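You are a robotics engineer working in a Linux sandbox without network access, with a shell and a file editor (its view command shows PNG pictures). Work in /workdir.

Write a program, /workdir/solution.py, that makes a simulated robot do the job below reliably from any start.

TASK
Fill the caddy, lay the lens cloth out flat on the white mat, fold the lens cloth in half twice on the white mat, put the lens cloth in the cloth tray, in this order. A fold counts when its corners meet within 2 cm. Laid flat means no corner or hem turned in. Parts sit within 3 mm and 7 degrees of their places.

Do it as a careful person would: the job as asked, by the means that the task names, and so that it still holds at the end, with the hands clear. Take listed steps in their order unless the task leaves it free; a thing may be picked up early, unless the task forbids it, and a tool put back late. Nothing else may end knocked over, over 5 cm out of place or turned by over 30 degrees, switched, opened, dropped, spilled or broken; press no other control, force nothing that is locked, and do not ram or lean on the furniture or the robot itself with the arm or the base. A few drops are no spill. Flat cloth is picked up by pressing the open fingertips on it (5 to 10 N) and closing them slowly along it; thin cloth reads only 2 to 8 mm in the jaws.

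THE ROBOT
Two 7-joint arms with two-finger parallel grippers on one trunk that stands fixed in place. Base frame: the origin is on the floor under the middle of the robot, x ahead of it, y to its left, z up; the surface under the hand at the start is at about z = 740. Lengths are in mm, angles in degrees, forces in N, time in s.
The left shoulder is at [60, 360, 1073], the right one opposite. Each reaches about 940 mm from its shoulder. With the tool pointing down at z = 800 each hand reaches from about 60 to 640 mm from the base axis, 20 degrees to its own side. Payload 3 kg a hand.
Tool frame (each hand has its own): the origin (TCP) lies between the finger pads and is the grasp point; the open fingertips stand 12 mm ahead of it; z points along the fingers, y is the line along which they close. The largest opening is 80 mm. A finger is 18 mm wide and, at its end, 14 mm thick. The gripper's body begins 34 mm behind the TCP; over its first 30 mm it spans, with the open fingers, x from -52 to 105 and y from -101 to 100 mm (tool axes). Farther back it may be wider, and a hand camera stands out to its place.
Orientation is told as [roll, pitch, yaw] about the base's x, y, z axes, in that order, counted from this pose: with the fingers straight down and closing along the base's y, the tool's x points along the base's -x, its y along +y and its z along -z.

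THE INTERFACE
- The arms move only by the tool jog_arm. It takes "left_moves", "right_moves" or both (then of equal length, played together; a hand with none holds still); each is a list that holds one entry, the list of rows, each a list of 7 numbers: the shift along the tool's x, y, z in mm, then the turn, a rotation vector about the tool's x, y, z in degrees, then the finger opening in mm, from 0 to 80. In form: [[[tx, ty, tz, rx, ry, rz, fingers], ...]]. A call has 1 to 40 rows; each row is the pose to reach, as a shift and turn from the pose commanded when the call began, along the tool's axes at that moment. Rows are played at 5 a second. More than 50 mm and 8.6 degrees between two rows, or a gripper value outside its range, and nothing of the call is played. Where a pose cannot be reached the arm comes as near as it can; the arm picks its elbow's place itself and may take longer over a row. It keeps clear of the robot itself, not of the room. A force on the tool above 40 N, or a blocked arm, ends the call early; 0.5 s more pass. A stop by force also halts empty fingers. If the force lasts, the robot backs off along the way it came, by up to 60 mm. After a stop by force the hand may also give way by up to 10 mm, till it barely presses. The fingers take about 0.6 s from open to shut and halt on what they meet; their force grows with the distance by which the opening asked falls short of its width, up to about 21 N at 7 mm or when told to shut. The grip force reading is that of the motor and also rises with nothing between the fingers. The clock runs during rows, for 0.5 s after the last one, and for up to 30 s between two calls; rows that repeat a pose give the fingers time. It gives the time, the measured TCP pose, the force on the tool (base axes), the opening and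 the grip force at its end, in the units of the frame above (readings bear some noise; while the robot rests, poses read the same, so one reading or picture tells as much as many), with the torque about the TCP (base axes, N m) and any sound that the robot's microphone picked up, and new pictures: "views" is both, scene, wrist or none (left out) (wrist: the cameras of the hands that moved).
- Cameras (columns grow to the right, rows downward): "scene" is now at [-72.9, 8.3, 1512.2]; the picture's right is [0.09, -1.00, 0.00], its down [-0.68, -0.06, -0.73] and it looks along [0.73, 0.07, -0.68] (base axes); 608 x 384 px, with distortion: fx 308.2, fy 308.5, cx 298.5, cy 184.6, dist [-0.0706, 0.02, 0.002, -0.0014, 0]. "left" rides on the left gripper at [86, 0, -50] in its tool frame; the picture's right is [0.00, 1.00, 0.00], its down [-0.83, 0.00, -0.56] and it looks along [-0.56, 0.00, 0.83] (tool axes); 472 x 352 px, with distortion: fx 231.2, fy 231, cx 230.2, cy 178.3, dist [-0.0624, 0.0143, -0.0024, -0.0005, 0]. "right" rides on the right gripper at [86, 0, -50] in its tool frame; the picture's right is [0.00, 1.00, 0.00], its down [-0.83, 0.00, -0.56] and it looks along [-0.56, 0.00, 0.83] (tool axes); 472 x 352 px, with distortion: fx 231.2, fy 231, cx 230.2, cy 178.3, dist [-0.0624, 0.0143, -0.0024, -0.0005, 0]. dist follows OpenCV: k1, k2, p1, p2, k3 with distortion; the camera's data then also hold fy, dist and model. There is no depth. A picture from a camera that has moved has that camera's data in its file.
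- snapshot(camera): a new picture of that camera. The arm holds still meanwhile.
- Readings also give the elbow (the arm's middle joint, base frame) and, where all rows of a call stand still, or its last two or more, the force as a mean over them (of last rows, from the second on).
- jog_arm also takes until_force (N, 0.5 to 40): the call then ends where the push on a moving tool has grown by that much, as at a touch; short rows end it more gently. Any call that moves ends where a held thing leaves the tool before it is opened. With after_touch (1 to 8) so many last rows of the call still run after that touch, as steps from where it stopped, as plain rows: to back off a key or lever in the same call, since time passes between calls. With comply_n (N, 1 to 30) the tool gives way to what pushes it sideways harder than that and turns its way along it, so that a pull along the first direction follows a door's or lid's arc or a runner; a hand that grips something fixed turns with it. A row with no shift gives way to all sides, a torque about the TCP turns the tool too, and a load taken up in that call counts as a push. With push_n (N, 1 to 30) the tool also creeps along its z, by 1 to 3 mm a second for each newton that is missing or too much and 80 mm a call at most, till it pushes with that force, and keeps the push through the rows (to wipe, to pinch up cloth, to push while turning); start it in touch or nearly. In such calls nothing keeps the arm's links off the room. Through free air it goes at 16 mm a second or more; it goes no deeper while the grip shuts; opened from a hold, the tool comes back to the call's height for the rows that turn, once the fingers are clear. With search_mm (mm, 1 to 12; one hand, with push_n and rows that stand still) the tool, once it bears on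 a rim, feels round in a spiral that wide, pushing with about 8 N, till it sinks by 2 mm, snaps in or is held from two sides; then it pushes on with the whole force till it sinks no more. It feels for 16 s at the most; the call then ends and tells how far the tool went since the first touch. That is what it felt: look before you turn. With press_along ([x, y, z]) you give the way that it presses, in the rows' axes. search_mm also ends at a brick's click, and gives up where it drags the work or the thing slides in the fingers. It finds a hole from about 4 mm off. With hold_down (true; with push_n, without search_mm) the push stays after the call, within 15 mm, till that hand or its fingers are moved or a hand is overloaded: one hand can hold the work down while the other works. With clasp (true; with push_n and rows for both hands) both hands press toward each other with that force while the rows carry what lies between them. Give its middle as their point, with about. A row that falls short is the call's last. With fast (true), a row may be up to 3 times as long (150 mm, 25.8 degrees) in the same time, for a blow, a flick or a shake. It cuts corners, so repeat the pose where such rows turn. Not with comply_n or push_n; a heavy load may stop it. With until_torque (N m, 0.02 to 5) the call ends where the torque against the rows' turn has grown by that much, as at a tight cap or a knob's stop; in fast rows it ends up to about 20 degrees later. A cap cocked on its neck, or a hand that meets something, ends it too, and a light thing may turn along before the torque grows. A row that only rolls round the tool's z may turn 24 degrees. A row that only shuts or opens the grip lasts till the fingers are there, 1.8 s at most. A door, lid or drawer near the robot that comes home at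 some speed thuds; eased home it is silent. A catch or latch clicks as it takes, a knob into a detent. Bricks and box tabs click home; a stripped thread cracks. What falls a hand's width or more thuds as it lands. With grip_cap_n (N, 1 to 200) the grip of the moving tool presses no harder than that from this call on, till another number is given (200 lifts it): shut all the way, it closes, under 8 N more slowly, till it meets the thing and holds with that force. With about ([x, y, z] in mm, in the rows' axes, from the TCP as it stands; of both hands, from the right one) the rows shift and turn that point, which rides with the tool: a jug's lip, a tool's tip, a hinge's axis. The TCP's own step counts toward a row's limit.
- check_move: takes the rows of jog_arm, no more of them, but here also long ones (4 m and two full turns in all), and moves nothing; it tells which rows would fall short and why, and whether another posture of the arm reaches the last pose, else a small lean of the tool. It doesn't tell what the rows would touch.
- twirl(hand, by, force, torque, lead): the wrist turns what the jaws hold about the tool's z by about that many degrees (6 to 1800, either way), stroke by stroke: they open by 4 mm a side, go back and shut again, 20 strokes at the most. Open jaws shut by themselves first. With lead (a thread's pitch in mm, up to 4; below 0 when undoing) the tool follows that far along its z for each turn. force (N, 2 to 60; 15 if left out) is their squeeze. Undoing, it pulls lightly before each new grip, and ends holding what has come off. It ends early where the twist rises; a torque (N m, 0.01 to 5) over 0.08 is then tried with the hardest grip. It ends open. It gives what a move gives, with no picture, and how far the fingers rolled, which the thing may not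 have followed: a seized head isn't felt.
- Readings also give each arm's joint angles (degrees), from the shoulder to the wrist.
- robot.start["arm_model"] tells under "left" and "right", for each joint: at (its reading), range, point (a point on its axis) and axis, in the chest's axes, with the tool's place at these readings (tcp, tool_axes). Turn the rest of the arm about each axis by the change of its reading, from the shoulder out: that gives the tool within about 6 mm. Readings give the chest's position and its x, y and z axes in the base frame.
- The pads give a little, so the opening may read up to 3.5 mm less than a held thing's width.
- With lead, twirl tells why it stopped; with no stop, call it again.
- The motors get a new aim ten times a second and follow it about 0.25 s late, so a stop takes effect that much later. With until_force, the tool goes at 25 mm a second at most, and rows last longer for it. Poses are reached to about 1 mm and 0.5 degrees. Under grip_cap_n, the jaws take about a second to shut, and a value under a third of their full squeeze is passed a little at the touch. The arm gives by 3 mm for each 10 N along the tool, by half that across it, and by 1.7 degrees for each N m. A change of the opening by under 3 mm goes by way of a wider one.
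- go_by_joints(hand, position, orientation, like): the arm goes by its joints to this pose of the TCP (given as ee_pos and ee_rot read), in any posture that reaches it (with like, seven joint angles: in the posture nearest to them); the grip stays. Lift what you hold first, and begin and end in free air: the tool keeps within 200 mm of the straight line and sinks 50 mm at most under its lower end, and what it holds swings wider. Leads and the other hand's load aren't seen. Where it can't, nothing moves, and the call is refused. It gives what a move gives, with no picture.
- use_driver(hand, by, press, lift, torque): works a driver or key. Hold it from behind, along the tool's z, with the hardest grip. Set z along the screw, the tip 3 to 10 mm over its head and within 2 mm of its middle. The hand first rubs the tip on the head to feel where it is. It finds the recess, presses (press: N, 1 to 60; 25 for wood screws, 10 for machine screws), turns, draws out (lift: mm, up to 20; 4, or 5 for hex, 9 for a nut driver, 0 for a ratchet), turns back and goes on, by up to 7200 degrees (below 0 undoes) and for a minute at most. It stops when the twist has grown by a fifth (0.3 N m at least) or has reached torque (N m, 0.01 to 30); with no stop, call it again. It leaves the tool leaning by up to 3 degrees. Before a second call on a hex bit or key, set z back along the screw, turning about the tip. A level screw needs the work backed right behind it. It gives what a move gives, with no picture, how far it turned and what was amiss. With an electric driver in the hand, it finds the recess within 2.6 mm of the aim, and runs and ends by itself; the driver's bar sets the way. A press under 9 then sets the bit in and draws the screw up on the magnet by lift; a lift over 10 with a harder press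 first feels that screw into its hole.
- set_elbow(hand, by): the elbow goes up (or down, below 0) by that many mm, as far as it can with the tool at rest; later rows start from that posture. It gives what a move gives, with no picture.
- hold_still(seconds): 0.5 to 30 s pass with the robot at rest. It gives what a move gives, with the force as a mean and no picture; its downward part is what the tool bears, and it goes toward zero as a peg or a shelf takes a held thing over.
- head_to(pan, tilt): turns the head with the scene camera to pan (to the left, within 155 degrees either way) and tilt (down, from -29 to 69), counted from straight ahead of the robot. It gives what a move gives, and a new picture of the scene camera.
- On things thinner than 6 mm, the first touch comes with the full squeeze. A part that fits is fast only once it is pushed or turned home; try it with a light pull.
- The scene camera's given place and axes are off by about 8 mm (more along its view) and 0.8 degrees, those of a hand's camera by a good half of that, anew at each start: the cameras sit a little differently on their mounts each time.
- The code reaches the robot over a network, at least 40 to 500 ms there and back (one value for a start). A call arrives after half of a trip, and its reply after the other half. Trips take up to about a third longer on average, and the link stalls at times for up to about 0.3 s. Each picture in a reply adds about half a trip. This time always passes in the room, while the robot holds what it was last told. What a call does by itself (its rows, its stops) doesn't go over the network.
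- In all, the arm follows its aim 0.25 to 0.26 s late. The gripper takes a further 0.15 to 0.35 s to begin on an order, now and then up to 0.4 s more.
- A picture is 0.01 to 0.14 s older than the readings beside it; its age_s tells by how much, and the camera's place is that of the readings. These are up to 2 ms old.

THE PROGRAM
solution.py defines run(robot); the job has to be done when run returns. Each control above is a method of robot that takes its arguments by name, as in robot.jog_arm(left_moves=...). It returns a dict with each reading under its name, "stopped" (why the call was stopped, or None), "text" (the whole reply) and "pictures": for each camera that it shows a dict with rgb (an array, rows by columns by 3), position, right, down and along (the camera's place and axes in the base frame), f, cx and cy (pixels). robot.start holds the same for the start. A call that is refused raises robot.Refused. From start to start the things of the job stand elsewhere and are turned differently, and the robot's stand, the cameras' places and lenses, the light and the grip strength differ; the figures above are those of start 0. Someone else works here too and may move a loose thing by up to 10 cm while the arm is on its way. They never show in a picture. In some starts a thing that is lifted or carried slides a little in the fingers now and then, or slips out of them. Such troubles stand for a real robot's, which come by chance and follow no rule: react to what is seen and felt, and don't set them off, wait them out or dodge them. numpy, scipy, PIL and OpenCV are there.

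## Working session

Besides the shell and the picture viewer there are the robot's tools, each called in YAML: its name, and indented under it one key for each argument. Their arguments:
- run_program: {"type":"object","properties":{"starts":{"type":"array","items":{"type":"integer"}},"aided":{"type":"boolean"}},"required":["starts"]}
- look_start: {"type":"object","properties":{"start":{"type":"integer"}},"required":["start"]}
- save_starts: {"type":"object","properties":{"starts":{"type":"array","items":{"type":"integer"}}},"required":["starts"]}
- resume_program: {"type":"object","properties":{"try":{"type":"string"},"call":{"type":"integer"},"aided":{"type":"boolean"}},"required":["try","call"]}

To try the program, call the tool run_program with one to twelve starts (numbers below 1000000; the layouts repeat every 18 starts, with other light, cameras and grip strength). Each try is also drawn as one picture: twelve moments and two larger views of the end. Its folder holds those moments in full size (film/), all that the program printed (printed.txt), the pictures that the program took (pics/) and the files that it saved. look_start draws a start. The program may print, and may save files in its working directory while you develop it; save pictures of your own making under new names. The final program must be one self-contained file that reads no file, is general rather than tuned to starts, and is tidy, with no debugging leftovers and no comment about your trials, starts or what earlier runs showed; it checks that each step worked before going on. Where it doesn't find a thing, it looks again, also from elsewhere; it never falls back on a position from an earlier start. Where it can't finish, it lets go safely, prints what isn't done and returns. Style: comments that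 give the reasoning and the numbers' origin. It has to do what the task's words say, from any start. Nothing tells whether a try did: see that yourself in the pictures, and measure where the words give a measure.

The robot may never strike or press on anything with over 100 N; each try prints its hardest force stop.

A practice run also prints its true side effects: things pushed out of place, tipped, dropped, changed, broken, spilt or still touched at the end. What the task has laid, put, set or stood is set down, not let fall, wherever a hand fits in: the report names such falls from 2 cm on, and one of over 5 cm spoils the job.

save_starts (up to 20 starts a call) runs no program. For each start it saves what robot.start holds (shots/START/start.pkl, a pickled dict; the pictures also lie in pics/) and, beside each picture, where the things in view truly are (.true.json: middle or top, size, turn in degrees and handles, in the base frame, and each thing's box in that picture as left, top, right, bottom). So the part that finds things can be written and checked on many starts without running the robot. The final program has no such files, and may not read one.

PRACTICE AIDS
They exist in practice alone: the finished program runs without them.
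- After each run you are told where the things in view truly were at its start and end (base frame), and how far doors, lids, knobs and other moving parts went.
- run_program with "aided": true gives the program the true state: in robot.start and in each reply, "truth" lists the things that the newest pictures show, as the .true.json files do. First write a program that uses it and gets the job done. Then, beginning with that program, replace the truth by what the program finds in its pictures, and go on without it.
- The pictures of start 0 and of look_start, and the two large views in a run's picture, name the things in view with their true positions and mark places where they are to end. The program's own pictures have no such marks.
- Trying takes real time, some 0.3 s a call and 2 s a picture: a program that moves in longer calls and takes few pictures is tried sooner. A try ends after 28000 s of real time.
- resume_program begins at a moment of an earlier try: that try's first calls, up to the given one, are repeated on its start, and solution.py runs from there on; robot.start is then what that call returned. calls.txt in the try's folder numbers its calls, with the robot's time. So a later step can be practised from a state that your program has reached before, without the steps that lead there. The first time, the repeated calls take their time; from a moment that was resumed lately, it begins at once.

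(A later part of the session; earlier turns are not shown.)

```bash
cd /workdir && wc -l src/*.py && cat src/80_cloth.py
```

```text
    43 src/00_head.py
   225 src/10_arms.py
   164 src/20_view.py
   145 src/30_mat.py
   312 src/40_parts.py
    70 src/50_bench.py
   478 src/60_caddy.py
   114 src/70_sheet.py
   358 src/80_cloth.py
   236 src/85_fold.py
    12 src/99_main.py
  2157 total

# --------------------------------------------------------------------------------- handling the cloth

class Mishap(Exception):
    """A try that has come to nothing. The cloth is put down and taken as it then lies."""


class Handling:
    """The moves that all work on the cloth is made of."""

    EMPTY = 1.15        # shut jaws read up to 1.0, with cloth between them 1.5 or more
    HOVER = 900.0       # at this height the hand passes over the filled caddy

    def __init__(self, bench):
        self.bench, self.arms, self.mat = bench, bench.arms, bench.mat
        self.holding = set()
        # The flat cloth's place: 15 inside the mat's near edge for the reach, and 12 inside the side that is away
        # from the caddy.
        room = (self.mat.side - CLOTH_SIDE) / 2
        caddy_side = np.sign(bench.obstacles[:, 1].mean() - self.mat.middle[1])
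        self.place = self.mat.middle + [15 - room, caddy_side * (12 - room)]
        self.near_hand = "left" if self.mat.middle[1] > 0 else "right"      # the one on the mat's side

    # ---- poses

    def fits(self, hand, p):
        """Whether the arm reaches the pose with room between the hand and the table, and the caddy."""
        return (spare_reach(hand, p) >= 6 and palm_height(p) >= MAT_TOP + 6 and yaw_room(hand, p) >= -10
                and all(hand_gap(p, 60, self.bench.obstacles, part) >= 8 for part in (BODY, BRACKET)))

    def touching(self, hand, xy, yaws, z=CLOTH_TOP):
        """The most upright pose with both fingertips on the cloth at xy; None if there is none. It leans only about
        the line along which the fingers close, so that they press alike."""
        for lean, yaw in itertools.product(range(0, 39, 2), yaws):
            p = on_edge(xy, z, yaw, lean * heading(yaw) * np.sign(heading(yaw) @ outward(hand, xy)))
            if self.fits(hand, p):
                return p
        return None

    def far_yaws(self, hand, xy):
        """Camera outside, for work near by; else with the camera turned up, which lets the hand lean farthest."""
        return [-90 * SIDE[hand]] + [azimuth(outward(hand, xy)) - a * SIDE[hand] for a in (180, 160, 195, 140)]

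    def facing(self, middle, gap, z, tilt=0.0, yaw=90.0):
        """Poses gap apart across the table, with each camera on the outside, where there is room for it."""
        return {h: within_reach(h, pose(middle + np.array([0, SIDE[h] * gap / 2]), z, -yaw * SIDE[h],
                                        tilt * heading(-yaw * SIDE[h]))) for h in HANDS}

    def raised(self, hand, z=HOVER):
        return at_height(self.arms.aim[hand], max(self.arms.aim[hand][2], z))

    # ---- moves

    def carry(self, ways, **options):
        """Plays a move that has to run to its end, with the cloth still in the hands that hold it."""
        self.check(self.arms.move(ways, **options))
        goals = {h: way[-1][0] if isinstance(way[-1], tuple) else way[-1] for h, way in ways.items()}
        if any(dist(self.arms.aim[h][:3], goal[:3]) > 80 for h, goal in goals.items()):
            raise Mishap("an arm fell short")

    def together(self, *stations, **options):
        self.carry({h: [s[h] for s in stations] for h in stations[0]}, **options)

    def check(self, done=True):
        empty = {h for h in self.holding if self.arms.width(h) < self.EMPTY}
        self.holding -= empty
        if empty or not done:
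            raise Mishap("the cloth is not in the fingers" if empty else self.arms.reply["stopped"])

    def make_way(self, hand, xy):
        """Where the other hand waits while this one works at xy; nothing if it holds the cloth."""
        other = OTHER[hand]
        if other in self.holding:
            return {}
        return {other: pose((460, np.clip(xy[1] * SIDE[other] + 400, 150, 800) * SIDE[other]), 1030, -20 * SIDE[other])}

    def travel(self, goals, openings, slack=45.0):
        """Takes the hands up and over to these poses. Hands that have worked side by side part before they turn."""
        apart = 110 * (dist(*(self.arms.aim[h][:3] for h in HANDS)) < 300)
        self.together({h: self.raised(h) for h in goals}, {h: shifted(self.raised(h), y=apart * SIDE[h]) for h in goals},
                      {h: (p, openings.get(h, 80)) for h, p in goals.items()}, rest=2)
        for hand in goals:
            self.arms.set_posture(hand, slack if hand in openings else 50)

    def come_down(self, poses, opening, short=7.0):
        """Brings the hands to just above these poses. Two hands take up their stance apart and then close in."""
        if any(p is None for p in poses.values()):
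            raise Mishap("the cloth is out of reach")
        apart = 110 * (len(poses) - 1)
        stance = {h: shifted(at_height(p, self.HOVER + 30), y=apart * SIDE[h]) for h, p in poses.items()}
        self.travel({**self.make_way(*next(iter(poses.items()))), **stance}, dict.fromkeys(poses, opening),
                    15 if apart else 45)
        self.together({h: at_height(p, self.HOVER) for h, p in poses.items()},
                      {h: shifted(p, z=short + 33) for h, p in poses.items()}, rest=1)
        # What earlier pushes have left between aim and readings is taken out before the last stretch.
        self.arms.sync(poses)
        self.together({h: shifted(p, z=short) for h, p in poses.items()}, step=20, rest=1)
        self.arms.sync(poses)
        if any(dist(self.arms.aim[h][:3], p[:3] + [0, 0, short]) > 8 for h, p in poses.items()):
            raise Mishap("the hands did not get to their places")

    def lift(self, hands, height, way=(0.0, 0.0), step=20.0):
        self.together({h: shifted(self.arms.aim[h], *way, height) for h in hands}, step=step, rest=1)
        self.arms.sync(hands)

    def pinch(self, takes, opening=60.0, force=7.5, shifts=None):
        """Presses the open fingertips on the cloth and closes them slowly along it; with an opening under 44 it
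        would not rise between them. shifts: how far each hand moves meanwhile."""
        self.come_down(takes, opening)
        self.work_fingers(takes, [opening] * 6 + list(np.arange(opening - 4, 0, -4)) + [0, 0, 0], force, shifts)
        self.holding |= set(takes)
        self.check()

    def work_fingers(self, hands, openings, force, shifts=None):
        """Opens or closes the pressing fingers. They follow their orders two rows later than the hands do."""
        arms = self.arms
        late = np.array(openings[:1] * 2 + openings[:-2])
        shares = (late - late[0]) / (late[-1] - late[0])
        rows = {h: [(shifted(arms.aim[h], *(share * shifts[h] if shifts else ())), w)
                    for share, w in zip(shares, openings)] for h in hands}
        # Thin cloth gliding into the jaws can read as a thing that has left them, which ends the call.
        for _ in range(3):
            if arms.play(rows, push_n=force):
                return
            if "left the tool" not in arms.reply["stopped"]:
                break
            first = min(np.argmin(abs(late - arms.width(h))) for h in hands)
            rows = {h: [(at_height(p, arms.aim[h][2]), w) for p, w in r[first:]] for h, r in rows.items()}
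        raise Mishap(arms.reply["stopped"])

    def release(self, hands):
        self.holding -= set(hands)
        self.arms.grip({h: 48 for h in hands}, rows=2)
        self.lift(hands, 110, step=30)

    def put_down(self):
        """After a mishap: lays what a hand still holds on the mat, and raises the open hands."""
        arms = self.arms
        holders = [h for h in HANDS if arms.width(h) >= self.EMPTY and h in self.holding]
        holder = holders[0] if holders and max(arms.aim[h][2] for h in holders) > MAT_TOP + 60 else None
        self.holding = set()
        free = [h for h in HANDS if h != holder]
        arms.grip({h: max(arms.opening[h], 48) for h in free}, rows=2)
        arms.move({h: [self.raised(h), shifted(self.raised(h), y=120 * SIDE[h])] for h in free}, step=30, rest=1)
        arms.sync(HANDS)
        if holder:
            self.bench.park(*free)
            arms.set_posture(holder, 70)
            way = [within_reach(holder, pose(self.place + [x, 0], z, -90 * SIDE[holder]))
                   for x, z in ((20, max(arms.aim[holder][2], 1000)), (20, 900), (-50, MAT_TOP + 45))]
            arms.go(holder, *way, step=30)
            arms.grip({holder: 70}, rows=2)
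            arms.go(holder, self.raised(holder), step=30)

    # ---- looking

    def view_from_above(self, hand, xy, yaw=0.0):
        """The camera stands 340 over the table, and the whole flat cloth shows clear of the fingers."""
        over = within_reach(hand, pose(xy - 90 * heading(yaw), 1030, yaw))
        self.travel({**self.make_way(hand, xy), hand: over}, {hand: 80})
        return self.bench.look(hand)

    def find(self, near):
        """The cloth's outline from straight above. If it is not near that place, the head and the hands look round."""
        def places():
            yield near
            self.bench.park(*HANDS)
            from_head = Shape(self.bench.look("scene"))
            if from_head.found:
                yield from_head.middle
            yield from (self.mat.middle + [-60, aside] for aside in (0, -300, 300, -550))

        for xy in places():
            for _ in range(3):
                shape = Shape(self.view_from_above("right" if xy[1] < 0 else "left", xy))
                if not shape.found or shape.whole and dist(shape.middle, xy) < 90:
                    break
                xy = shape.middle - [25 * (not shape.whole), 0]
            if shape.found:
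                return shape
        raise Trouble("the lens cloth was not found")


class Spreading(Handling):
    """Lays the cloth out flat.

    The lowest point of a hanging cloth is a corner, and the lowest point under that one is the opposite corner. Held
    by both, the cloth is laid down as a triangle, whose tip is a neighbour of either. Hung from two neighbours it
    opens out. It is laid down away from the robot; the hem that trails comes to lie flat, the one that is held
    does not. So it is taken up once more, neatly, by the corners of the flat hem and laid toward the robot.
    """

    FLAP = 56.0         # a hem is pinched this far in, so that 26 of it hang below the fingertips

    def __init__(self, bench):
        super().__init__(bench)
        self.relays = 0

    def spread(self, shape):
        """One step toward a flat cloth, chosen by how it lies. Gives where it lies then."""
        # Where much of the cloth is hidden, what looks like a hem may be a fold.
        lies_open = shape.share > 0.76 and shape.size.min() > 245
        for left, right, inward in shape.hems() if lies_open and self.relays < 4 else ():
            takes = self.hem_grips(left, right, inward)
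            if inward[0] > 0.7 and all(p is not None for p in takes.values()):
                self.relays += 1
                return self.lay_home(self.take_hem(takes, inward), CLOTH_SIDE - self.FLAP - 18, -25)
        self.relays = 0
        return self.lay_home(self.hold_neighbours(self.hold_diagonal(self.gather(shape))) - 4, CLOTH_SIDE - 25, 18)

    def gather(self, shape):
        """Takes hold of the cloth where it is broad, away from the table's edge and from the tray's wall, which
        the fingers would take along. Gives the hand."""
        scores = (np.minimum(shape.depth[shape.mask], 30) + np.minimum(shape.points[:, 0], 700) / 50
                  + np.minimum(abs(self.bench.tray.beyond(shape.points)), 60))
        for xy in shape.points[np.argsort(-scores)[::25][:60]]:
            hand = "right" if xy[1] < 60 else "left"
            take = self.touching(hand, xy, self.far_yaws(hand, xy), CLOTH_TOP + 4)
            if take is not None:
                self.pinch({hand: take}, opening=64, force=5)
                self.lift([hand], 80, step=15)
                return hand
        raise Trouble("the lens cloth is out of reach")

    def take_lowest(self, holder):
        """The other hand takes the lowest point from the side; both end level with each other."""
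        arms, hand = self.arms, OTHER[holder]
        # Between the shoulders, but over the mat, should the cloth slip.
        spot = np.array([self.mat.middle[0] - 90, np.clip(0, self.mat.middle[1] - 120, self.mat.middle[1] + 20)])
        top = self.facing(spot, 0, 1230, 15)[holder]

        def aside(point, back):
            # With the fingers nearly level, the palm stays clear of the cloth above the tip.
            return pose(point[:2] + [0, back * SIDE[hand]], point[2], -90 * SIDE[hand], (0, -80 * SIDE[hand]))

        arms.set_posture(hand, 35)
        self.carry({holder: [within_reach(holder, at_height(arms.aim[holder], 1170)), top],
                    hand: [(self.raised(hand, 1030), 80), aside(lifted(spot, 1010), 210)]}, rest=4)
        for h in HANDS:
            arms.set_posture(h, 70)
        grip = None
        for _ in range(3):
            # The head sees how far the tip is from the hand, the hand's camera the rest: from afar, then close up.
            for back in (210, 110)[grip is not None:]:
                if grip is not None:
                    self.carry({hand: [(aside(grip + [0, 0, 10], back), 80)]}, step=30, rest=3)
                found = hanging_tip([self.bench.look("scene"), self.bench.look(hand)], top)
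                if found is None or not self.fits(hand, aside(found[1], 60)):
                    raise Mishap("the hanging cloth's tip was not seen")
                grip = found[1]
            self.carry({hand: [aside(grip, 60), aside(grip, -2)]}, step=25, rest=1)
            arms.grip({hand: 0}, rows=2)
            if arms.width(hand) >= self.EMPTY:
                break
        self.holding.add(hand)
        self.check()
        # On an arc, so that the hands keep their distance.
        gap = np.clip(dist(top[:3], grip) - 25, 170, 320)
        ends = self.facing(spot, gap, 1120, 20)
        vias = {h: (arms.aim[h] + ends[h]) / 2 for h in HANDS}
        between = vias[hand][:3] - vias[holder][:3]
        wider = unit(between) * (gap - np.linalg.norm(between)) / 2
        self.together({hand: shifted(vias[hand], *wider), holder: shifted(vias[holder], *-wider)}, ends, step=35)

    def drop_end(self, hand):
        self.holding.discard(hand)
        self.arms.grip({hand: 80}, rows=2)
        self.carry({hand: [shifted(self.arms.aim[hand], y=110 * SIDE[hand], z=20)]})

    def stretch(self, most):
        """Draws the hands apart till the cloth between them is taut, and gives their distance then."""
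        left, right = (self.arms.aim[h] for h in HANDS)
        step = unit(left[:3] - right[:3]) * (most - dist(left[:3], right[:3])) / 2
        taut = not self.arms.move({"left": [shifted(left, *step)], "right": [shifted(right, *-step)]},
                                  step=2.5, until_force=2.5)
        self.check()
        return dist(*(self.arms.aim[h][:3] for h in HANDS)) if taut else np.inf

    def hold_diagonal(self, holder):
        """Gives the distance between the grips: near opposite corners they are 355 to 380 apart, else under 325."""
        self.take_lowest(holder)
        for _ in range(3):
            self.drop_end(holder)
            holder = OTHER[holder]
            self.take_lowest(holder)
            gap = self.stretch(410)
            if 335 < gap < np.inf:
                return gap
        raise Mishap("no two opposite corners were found")

    def hold_neighbours(self, gap):
        """From the diagonal hold: lays the triangle, and one hand changes over to the upper layer's tip."""
        hand, holder = self.near_hand, OTHER[self.near_hand]
        middle = np.array([self.mat.middle[0] - 140, np.clip(0, self.place[1] - 80, self.place[1] + 80)])
        self.lay(gap - 6, 208, middle, 8)
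        self.release([hand])
        shape = Shape(self.view_from_above(hand, middle + [90, 20 * SIDE[hand]], -80 * SIDE[hand]))
        if shape.share < 0.3:
            raise Mishap("the cloth does not lie as a triangle")
        tip = shape.rim[shape.rim[:, 0] > shape.rim[:, 0].max() - 5].mean(0)
        to_free, to_held = (unit(middle + [0, SIDE[h] * gap / 2] - tip) for h in (hand, holder))
        take = self.touching(hand, tip + 52 * to_free + 30 * to_held, [azimuth(to_held)])
        self.pinch({hand: take})
        self.lift([hand], 30, 20 * to_held)
        self.together(self.facing(middle + [60, 40 * SIDE[holder]], 200, 900, 15),
                      self.facing(middle + [40, 0], 200, 1090, 15), step=30, rest=1)
        self.arms.sync(HANDS)
        gap = self.stretch(300)
        if gap == np.inf:
            raise Mishap("the hands do not hold one hem")
        return gap

    def hem_grips(self, left, right, inward):
        """Pinches along a hem, 18 from the sides, where both fingertips are wholly on the cloth."""
        along = unit(right - left)
        return {h: self.touching(h, corner + self.FLAP * inward + 18 * SIDE[h] * along, [azimuth(along) + 90 - 90 * SIDE[h]])
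                for h, corner in zip(HANDS, (left, right))}

    def take_hem(self, takes, inward):
        """Lifts the cloth by a hem and draws that taut. Gives the distance between the grips."""
        self.pinch(takes)
        gap = dist(*(p[:2] + TIP * axes(p)[:2, 2] for p in takes.values()))
        self.lift(HANDS, 80, 40 * inward)
        self.together(self.facing(self.place - [40, 0], gap - 6, 1020), step=35, rest=1)
        return min(self.stretch(gap + 30) - 4, gap + 30)

    def lay(self, gap, depth, end, tilt=0.0):
        """Lays the cloth, which hangs depth low, while drawing it toward the robot till the hands are at end. Its
        lower edge has to meet the mat at a flat angle and trail a good way, or it would be turned under."""
        stations = ((depth + 45, depth + 40), (depth + 45, depth + 8), (depth - 15, depth - 25), (25, 50), (0, 24))
        self.together(*[self.facing(end + [x, 0], gap, MAT_TOP + z, tilt) for x, z in stations], step=30, rest=1)

    def lay_home(self, gap, depth, beyond):
        """Lays the cloth down with the hands ending this far beyond the table's edge, and draws it back to its place."""
        self.lay(gap, depth, np.array([self.bench.edge - beyond, self.place[1]]))
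        self.release(HANDS)
        shape = self.find(self.place - [100, 0])
        left, right = (shape.corner(heading(45 * SIDE[h])) for h in HANDS)
        out = left_of(unit(right - left))
        if not 245 < dist(left, right) < 300 or out[0] < 0.9:
            return shape.middle
        aside = ((left + right) / 2 - shape.middle) @ left_of(out)
        start = shape.middle + aside * left_of(out) + (shape.span(out, aside)[1] - 22) * out
        self.slide(start, azimuth(out), self.place + [CLOTH_SIDE / 2 - 16, 0])
        return self.place

    def slide(self, start, turn, end):
        """Presses the open fingertips on the cloth and draws it along, setting it square on the way."""
        hand = self.near_hand
        last = self.touching(hand, end, [self.mat.turn, self.mat.turn - 180 * SIDE[hand]])
        if last is None:
            raise Mishap("the cloth's place is out of reach")
        first = spun(shifted(last, *(start - end)), start, turn - self.mat.turn)
        self.come_down({hand: first}, 78, short=5)
        shares = [0] * 5 + list(np.linspace(0, 1, int(dist(start, end) / 9) + 3)[1:]) + [1]
        self.check(self.arms.play({hand: [(self.arms.aim[hand] + share * (last - first), 78) for share in shares]},
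                                  push_n=6, press_along=(-axes(first)[2]).tolist()))
        self.lift([hand], 60, step=25)
```

```bash
cd /workdir && cat src/85_fold.py src/70_sheet.py src/99_main.py
```

```text
class Folding(Spreading):
    """Folds the flat cloth twice and puts it in the tray.

    For a fold both hands pinch the middle line and lift it, so that the halves hang side by side and their ends meet
    by their own weight. Then they are laid down together.
    """

    # For laying halves 140 long: how far the fingertips are short of their goal, how high, and how far they trail
    # the hand. Trailing fingers hold the crease as it is going to lie, which keeps the layers in line.
    LAYING = ((180, 156, 22), (180, 124, 22), (120, 91, 22), (25, 31, 8), (0, 8, 0))
    CREASE = 24.0       # the crease comes to lie this far beyond the fingertips

    def __init__(self, bench):
        super().__init__(bench)
        self.tray_hand = "right" if bench.tray.middle[1] < self.mat.middle[1] else "left"
        self.home = None                            # where the tray belongs, while it stands beside the mat
        self.wall = -90 * SIDE[self.tray_hand]      # about the way that its wall on the mat's side faces

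    def run(self):
        """Goes on from how the cloth is seen to lie. A step that has spoilt it leads back to spreading."""
        stages = ((None, self.spread), (self.is_flat, self.fold_first), (self.is_halved, self.fold_second),
                  (self.is_quartered, self.stow), (self.is_stowed, None))
        stage, near = 0, Shape(self.bench.first_views[0])
        near = near.middle if near.found else self.place
        for _ in range(40):
            try:
                shape = self.find(near)
                near = shape.middle
                stage = next((s for s in (stage + 1, stage) if s and stages[s][0](shape)), 0)
                if stages[stage][1] is None:
                    return self.return_tray()
                near = stages[stage][1](shape)
            except Mishap:
                near = self.place if self.holding else near
                self.put_down()
        raise Trouble("the cloth would not lie as it should")

    def on_mat(self, shape):
        return self.mat.beyond(shape.rim).max() < 1

    def is_flat(self, shape):
        return (self.on_mat(shape) and shape.is_oblong(272, 292, 0.94) and shape.blunt() < 22
                and abs(shape.turn - self.mat.turn) < 8 and shape.middle[0] < self.place[0] + 20)

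    def is_halved(self, shape):
        return self.on_mat(shape) and shape.is_oblong((130, 268), (154, 292), 0.9) and abs(shape.turn) < 12

    def is_quartered(self, shape):
        return self.on_mat(shape) and shape.is_oblong(130, 158, 0.85) and abs(shape.turn) < 20

    def is_stowed(self, shape):
        return self.bench.tray.beyond(shape.rim).max() < 8 and shape.is_oblong(120, 172, 0.78)

    # ---- folding

    def laying(self, takes, middle, turn, end, way):
        """The stations from the pinch at middle to the end of the laying; the cloth is set square on the way."""
        pivot = lifted(middle, CLOTH_TOP)
        return [{h: shifted(tipped(spun(p, middle, self.mat.turn - turn), pivot, way, trail),
                            *(end - middle - back * way), height) for h, p in takes.items()}
                for back, height, trail in self.LAYING]

    def lay_ridge(self, stations, way):
        """Lifts the pinched line and lays it. The hands move on as they open, which tips the crease over flat."""
        self.lift(HANDS, 50, step=15)
        self.together({h: shifted(self.arms.aim[h], z=115) for h in HANDS}, step=20, rest=2)
        self.together(stations[0], step=25, turn=4, rest=3)
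        self.together(*stations[1:], step=20, turn=4, rest=1)
        self.holding = set()
        steps = ((0, 10), (0, 20), (8, 30), (18, 40), (28, 50), (38, 50), (45, 50), (45, 50))
        self.arms.play({h: [(shifted(p, *(on * way)), opening) for on, opening in steps] for h, p in stations[-1].items()})
        self.lift(HANDS, 100, step=30)

    def fold_first(self, shape):
        """Folds along the line across the table, by a pinch 22 inside either side hem."""
        spans = {h: shape.span(heading(shape.turn), SIDE[h] * (shape.size[1] / 2 - 22)) for h in HANDS}
        middle = shape.at(np.mean(list(spans.values())), 0)
        ends = shape.span(heading(shape.turn + 90))
        takes = {h: self.touching(h, middle + (hem - 22 * SIDE[h]) * heading(shape.turn + 90), [shape.turn - 90 * SIDE[h]])
                 for h, hem in zip(("right", "left"), ends)}
        self.pinch(takes, opening=62)
        # The crease goes 12 inside the mat's near edge, for the far hand's reach in the second fold.
        way = -heading(self.mat.turn)
        end = np.array([self.mat.middle[0] - self.mat.side / 2 + 12 + self.CREASE, self.place[1]])
        self.lay_ridge(self.laying(takes, middle, shape.turn, end, way), way)
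        return end + [CLOTH_SIDE / 4 - self.CREASE, 0]

    def fold_second(self, shape):
        """Folds the strip along the line ahead, with both layers in each hand.

        Fingertips move only the layer that they touch. So one hand pinches on the very crease, where the layers are
        one. At the other end the upper hem is first slid back, and the fingertips then come down on both hems.
        """
        arms, far, near = self.arms, self.near_hand, OTHER[self.near_hand]
        ahead, left = heading(shape.turn), heading(shape.turn + 90)
        way = heading(self.mat.turn + 90) * SIDE[self.tray_hand]        # the crease is to face the tray
        aside = shape.span(left).mean()
        middle, (crease, hem) = shape.at(0, aside), shape.span(ahead, aside)
        # The half that comes to lie below goes the long way round the bend at the fingertips, the more so where the
        # first crease makes the cloth thick. The pinches are set back by half of what it loses.
        near_line, far_line = middle - 6 * way, middle - 3 * way

        # The near hand leans back by 38, camera up, to leave room for the other's palm.
        def near_at(x):
            return on_edge(near_line + x * ahead, CLOTH_TOP, shape.turn - 180 * SIDE[near], 38 * ahead)

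        def far_at(x, lean):
            return on_edge(far_line + x * ahead, CLOTH_TOP, shape.turn - 180 * SIDE[far], -lean * ahead)

        takes = {near: near_at(crease + 4), far: far_at(hem - 7, 14)}
        self.come_down({near: takes[near], far: far_at(hem + 9, 1)}, 62, short=5)
        arms.play({near: [(arms.aim[near], 62)] * 6}, push_n=7.5, press_along=(-axes(takes[near])[2]).tolist())
        slide = [(9, 1)] * 6 + [(5, 1), (1, 1), (-3, 1), (-7, 1), (-7, 1), (-7, 4), (-7, 7), (-7, 10)] + [(-7, 14)] * 3
        offset = arms.aim[far] - far_at(hem + 9, 1)
        self.check(arms.play({far: [(far_at(hem + x, lean) + offset, 62) for x, lean in slide]}, push_n=6))
        # Thin cloth gliding into the jaws can read as a thing that has left them, which ends the call.
        if not arms.play({h: [(arms.aim[h], w) for w in [*range(58, 0, -4), 0, 0, 0]] for h in HANDS}):
            arms.grip({h: 0 for h in HANDS}, rows=2)
        self.holding = set(HANDS)
        self.check()
        # Ending 15 past the mat's middle, the hems touch down just on the mat.
        for on in sorted(range(-35, 130, 10), key=lambda on: abs(on - 15)):
            end = np.array([middle[0], self.mat.middle[1]]) + on * way
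            stations = self.laying(takes, middle, shape.turn, end, way)
            if all(self.fits(h, p) and self.fits(h, shifted(p, *(45 * way))) for s in stations for h, p in s.items()):
                break
        self.lay_ridge(stations, way)
        return end + (self.CREASE - CLOTH_SIDE / 4) * way

    # ---- to the tray

    TRAIL = 100.0       # the towed cloth turns like a trailer whose axle is this far behind the grip
    BITE = 10.0         # the fingers close this far behind the corner's tip

    def stow(self, shape):
        """Draws the cloth low over the table into the tray, by the corner where both creases meet. All layers are one
        there; any other grip shifts them, and hanging from one hand the cloth would lose its shape.

        That corner ends up at the tray's far side, which is out of reach where the tray stands. So the tray is first
        slid up beside the mat, with its diagonal along the way that the cloth comes.
        """
        hand = self.tray_hand
        if self.home is None:
            self.home = self.find_tray(self.bench.tray.middle)
            # 8 clear of the mat, and whole on the table.
            station = self.mat.middle + [-80, SIDE[hand] * ((self.mat.side + TRAY_SIDE * 2 ** 0.5) / 2 + 8)]
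            self.slide_tray(station, azimuth(self.closed_corner(shape)[0] - station) + 45 * SIDE[hand])
            return shape.middle
        tray = self.bench.tray
        grip, facing = self.closed_corner(shape)
        self.come_down({hand: on_edge(grip, MAT_TOP + 3, facing - 180 * SIDE[hand], (0, 0))}, 76, short=0)
        # Without pressing: the fingers push both creases inward, and the corner rises between them.
        self.arms.play({hand: [(self.arms.aim[hand], w) for w in [*range(72, 0, -4), 0, 0, 0]]})
        self.holding.add(hand)
        self.check()
        entry = tray.turn + 45 + 90 * round((azimuth(tray.middle - grip) - tray.turn - 45) / 90)
        end = tray.middle + (dist(grip, shape.middle) + 3) * heading(entry)
        self.carry({hand: self.towing(grip, facing, end, entry)}, step=20, turn=6, rest=1)
        self.holding = set()
        self.arms.play({hand: [(self.arms.aim[hand], w) for w in (8, 16, 24, 32, 40, 40)]})
        self.lift([hand], 80)
        return tray.middle

    def closed_corner(self, shape):
        """Where to grip it, and the way that it points."""
        facing = shape.turn + 135 * SIDE[self.tray_hand]
        return shape.corner(heading(facing)) - self.BITE * heading(facing), facing

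    def towing(self, grip, facing, end, entry):
        """Poses along a curve. The hand turns just as the cloth does: a twist would fan the layers out."""
        t = np.linspace(0, 1, 60)[:, None]
        points = grip, grip + 20 * heading(facing), end - 0.6 * dist(grip, end) * heading(entry), end
        curve = sum(k * (1 - t) ** (3 - i) * t ** i * p for i, (k, p) in enumerate(zip((1, 3, 3, 1), points)))
        gone = np.r_[0, np.cumsum(np.linalg.norm(np.diff(curve, axis=0), axis=1))]
        way, axle = [], grip - self.TRAIL * heading(facing)
        for s in np.linspace(0, gone[-1], int(gone[-1] / 14) + 2)[1:]:
            xy = np.array([np.interp(s, gone, c) for c in curve.T])
            axle = xy - self.TRAIL * unit(xy - axle)
            # The corner passes 25 over the rim, and comes down once the cloth's middle is in.
            z = np.interp(gone[-1] - s, (0, 10, 70, 230, 290), TRAY_RIM + np.array([-10, -6, 25, 25, 0]))
            yaw = facing + wrap(azimuth(xy - axle) - facing) - 180 * SIDE[self.tray_hand]
            way.append(on_edge(xy, min(z, MAT_TOP + 6 + s / 2), yaw, (0, 0)))
        return way

    def find_tray(self, near):
        """The tray is loose, so it is looked for anew each time."""
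        for offset in ((0, 0), (-100, 120), (-100, -120)):
            xy = near + offset
            for _ in range(2):
                view = self.view_from_above(self.tray_hand, xy)
                rough = find_tray([view])
                if rough is None:
                    break
                xy, tray = rough.middle, fit_tray(view, rough)
                if tray is not None:
                    self.bench.tray = tray
                    return tray
        raise Trouble("the cloth tray was not found")

    def slide_tray(self, middle, facing):
        """Slides the tray by its wall on the mat's side, till that wall faces this way."""
        arms, hand, side = self.arms, self.tray_hand, SIDE[self.tray_hand]
        for _ in range(3):
            tray = self.bench.tray
            now = self.wall + wrap(tray.turn - self.wall, 90)
            if dist(tray.middle, middle) < 15 and abs(now - facing) < 6:
                return

            # Near the wall's end, for the reach, and high enough to clear a cloth on the floor.
            def holds(at, facing, lean):
                along = facing - 90 * side
                xy = at + (TRAY_SIDE / 2 - 1.5) * heading(facing) + 40 * heading(along)
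                return on_edge(xy, TRAY_RIM - 10, along, -lean * heading(along))

            lean = next((lean for lean in range(0, 39, 2) if all(spare_reach(hand, holds(*place, lean)) > 8
                                                                 for place in ((tray.middle, now), (middle, facing)))), None)
            if lean is None:
                raise Trouble("the cloth tray is out of reach")
            self.come_down({hand: holds(tray.middle, now, lean)}, 20, short=0)
            arms.grip({hand: 0})
            if arms.width(hand) >= self.EMPTY:
                arms.go(hand, *[shifted(holds(tray.middle + share * (middle - tray.middle), now + share * (facing - now),
                                              lean), z=1) for share in np.linspace(0, 1, 12)], step=20, turn=5, rest=1)
                self.wall = facing
            arms.grip({hand: 16}, rows=2)
            self.lift([hand], 60)
            self.find_tray(middle)
        raise Trouble("the cloth tray would not slide")

    def return_tray(self):
        if self.home is not None:
            side = SIDE[self.tray_hand]
            self.slide_tray(self.home.middle, wrap(self.home.turn, 90) - 90 * side)
            self.home = None

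# ------------------------------------------------------------------------------------ seeing the cloth

CLOTH_SIDE = 280.0      # as measured on the cloth lying flat
CLOTH_TOP = MAT_TOP + 2.0


class Shape:
    """The cloth's outline on the table, as one picture shows it.

    middle, turn and size are those of the smallest rectangle round it; size[0] runs ahead and size[1] across.
    """

    def __init__(self, view, z=CLOTH_TOP):
        self.grid = Grid((400, -800), (1080, 800), 2.0)
        shown = self.grid.of(view, view.mask("clear"), z) > 0.99
        yellow = self.grid.of(view, view.mask("yellow"), z) * shown
        labels, _ = ndimage.label(ndimage.binary_opening(ndimage.gaussian_filter(yellow, 0.7) > 0.5))
        self.mask = ndimage.binary_fill_holes(labels == 1 + np.argmax(np.bincount(labels.ravel(), minlength=2)[1:]))
        self.points = self.grid.xy[self.mask]
        self.share = len(self.points) * (self.grid.cell / CLOTH_SIDE) ** 2      # of the flat cloth's area
        self.found = self.share > 0.08
        if self.found:
            self.whole = shown[ndimage.binary_dilation(self.mask, iterations=2)].all()
            self.depth = ndimage.distance_transform_edt(self.mask) * self.grid.cell
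            rings, _ = cv2.findContours(self.mask.astype(np.uint8), cv2.RETR_EXTERNAL, cv2.CHAIN_APPROX_NONE)
            self.rim = self.grid.place(rings[0][:, 0, ::-1])
            self.turn = wrap(cv2.minAreaRect(self.rim.astype(np.float32))[2], 90)
            local = turned(self.rim, -self.turn)
            self.middle = turned((local.min(0) + local.max(0)) / 2, self.turn)
            self.size = np.ptp(local, axis=0) + self.grid.cell

    def at(self, ahead, left):
        return self.middle + turned([ahead, left], self.turn)

    def span(self, way, aside=0.0):
        """Where the outline begins and ends on a line along way that passes aside of the middle."""
        offsets = self.points - self.middle
        along = offsets[abs(offsets @ left_of(way) - aside) < 12] @ way
        return np.percentile(along, [0.5, 99.5]) + [-1, 1] if len(along) else np.zeros(2)

    def corner(self, out):
        """The outline's tip in this direction."""
        along = self.rim @ out
        tip = self.rim[along > along.max() - 8].mean(0)
        return tip + (along.max() - tip @ out) * out

    def blunt(self):
        """The most that a corner of the rectangle lacks, as the leg of the triangle that is cut off."""
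        local = turned(self.rim - self.middle, -self.turn)
        return self.size.sum() / 2 - min((local @ way).max() for way in ((1, 1), (1, -1), (-1, 1), (-1, -1)))

    def is_oblong(self, least, most, fill):
        return bool(np.all((least <= self.size) & (self.size <= most))
                    and self.share * CLOTH_SIDE ** 2 >= fill * self.size.prod())

    def corners(self):
        """The outline's sharp points: their places, the ways into the cloth from them and their angles."""
        radius = 40.0
        disc = spread((radius, 2), (radius, 2))
        disc = disc[np.linalg.norm(disc, axis=1) <= radius]
        filled = self.grid.value(self.mask, self.rim[:, None] + disc)
        angles = 360 * filled.mean(1)
        sharpest = ndimage.minimum_filter1d(angles, 25, mode="wrap")
        found = []
        for i in np.flatnonzero((angles == sharpest) & (angles < 150)):
            if all(dist(self.rim[i], other[0]) > 20 for other in found):
                found.append((self.rim[i], unit(filled[i] @ disc), angles[i]))
        return found

    def hems(self):
        """Pairs of square corners with a whole side of the cloth between them, best first: the left corner, the
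        right one and the way into the cloth."""
        found = []
        for (a, into_a, angle_a), (b, into_b, angle_b) in itertools.combinations(self.corners(), 2):
            along = unit(b - a)
            inward = left_of(along) * np.sign(left_of(along) @ (into_a + into_b))
            skew = max(abs(wrap(azimuth(into) - azimuth(inward + way)))
                       for into, way in ((into_a, along), (into_b, -along)))
            outside = np.max((a - self.rim) @ inward)
            # In turn: the side's length, the corners' angles, their directions, and cloth beyond the hem.
            flaws = np.array([abs(dist(a, b) - CLOTH_SIDE) / 35, max(abs(angle_a - 98), abs(angle_b - 98)) / 30,
                              skew / 28, outside / 25])
            if flaws.max() < 1:
                found.append((flaws.sum(), *((a, b) if a[1] > b[1] else (b, a)), inward))
        return [f[1:] for f in sorted(found, key=lambda f: f[0])]


def hanging_tip(views, top):
    """The lowest point of the cloth that hangs from top, and the cloth's middle 20 above that; None if there is none.

    Space that any picture shows to be free of yellow is carved away. What stays is close to the cloth round its
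    lowest point, if one camera is about level with that.
    """
    cell = 3.0
    space = top[:3] + spread((150, cell), (150, cell))[:, None] @ np.eye(3)[:2] + np.outer(
        np.arange(-60, TABLE - top[2], -cell), [0, 0, 1])
    kept, shown = np.ones(space.shape[:2], bool), np.zeros(space.shape[:2])
    for view in views:
        pixels = view.pixels(space[kept])
        clear = sample(view.mask("clear"), pixels) > 0.99
        shown[kept] += clear
        kept[kept] = ~clear | (sample(ndimage.maximum_filter(view.mask("yellow"), 3), pixels) > 0.3)
    side = int(np.sqrt(len(space)))
    labels, _ = ndimage.label((kept & (shown == len(views))).reshape(side, side, -1), np.ones((3, 3, 3)))
    sizes = np.bincount(labels.ravel(), minlength=2)[1:]
    if sizes.max() < 60:
        return None
    cloth = space[labels.reshape(kept.shape) == 1 + sizes.argmax()]
    low = np.sort(cloth[:, 2])[3]
    tip = cloth[cloth[:, 2] <= low + cell].mean(0)
    slice_ = cloth[(abs(cloth[:, 2] - low - 20) < 7) & (np.linalg.norm(cloth - tip, axis=1) < 45)]
    return tip, slice_.mean(0) if len(slice_) else tip



def run(robot):
    bench, undone = Bench(robot), "filling the caddy, and all work on the lens cloth"
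    try:
        bench.survey()
        Filling(bench).run()
        undone = "laying out, folding and stowing the lens cloth"
        Folding(bench).run()
    except (Trouble, robot.Refused) as trouble:
        print(f"Not done: {undone} ({trouble}).")
    bench.park(*HANDS)
```

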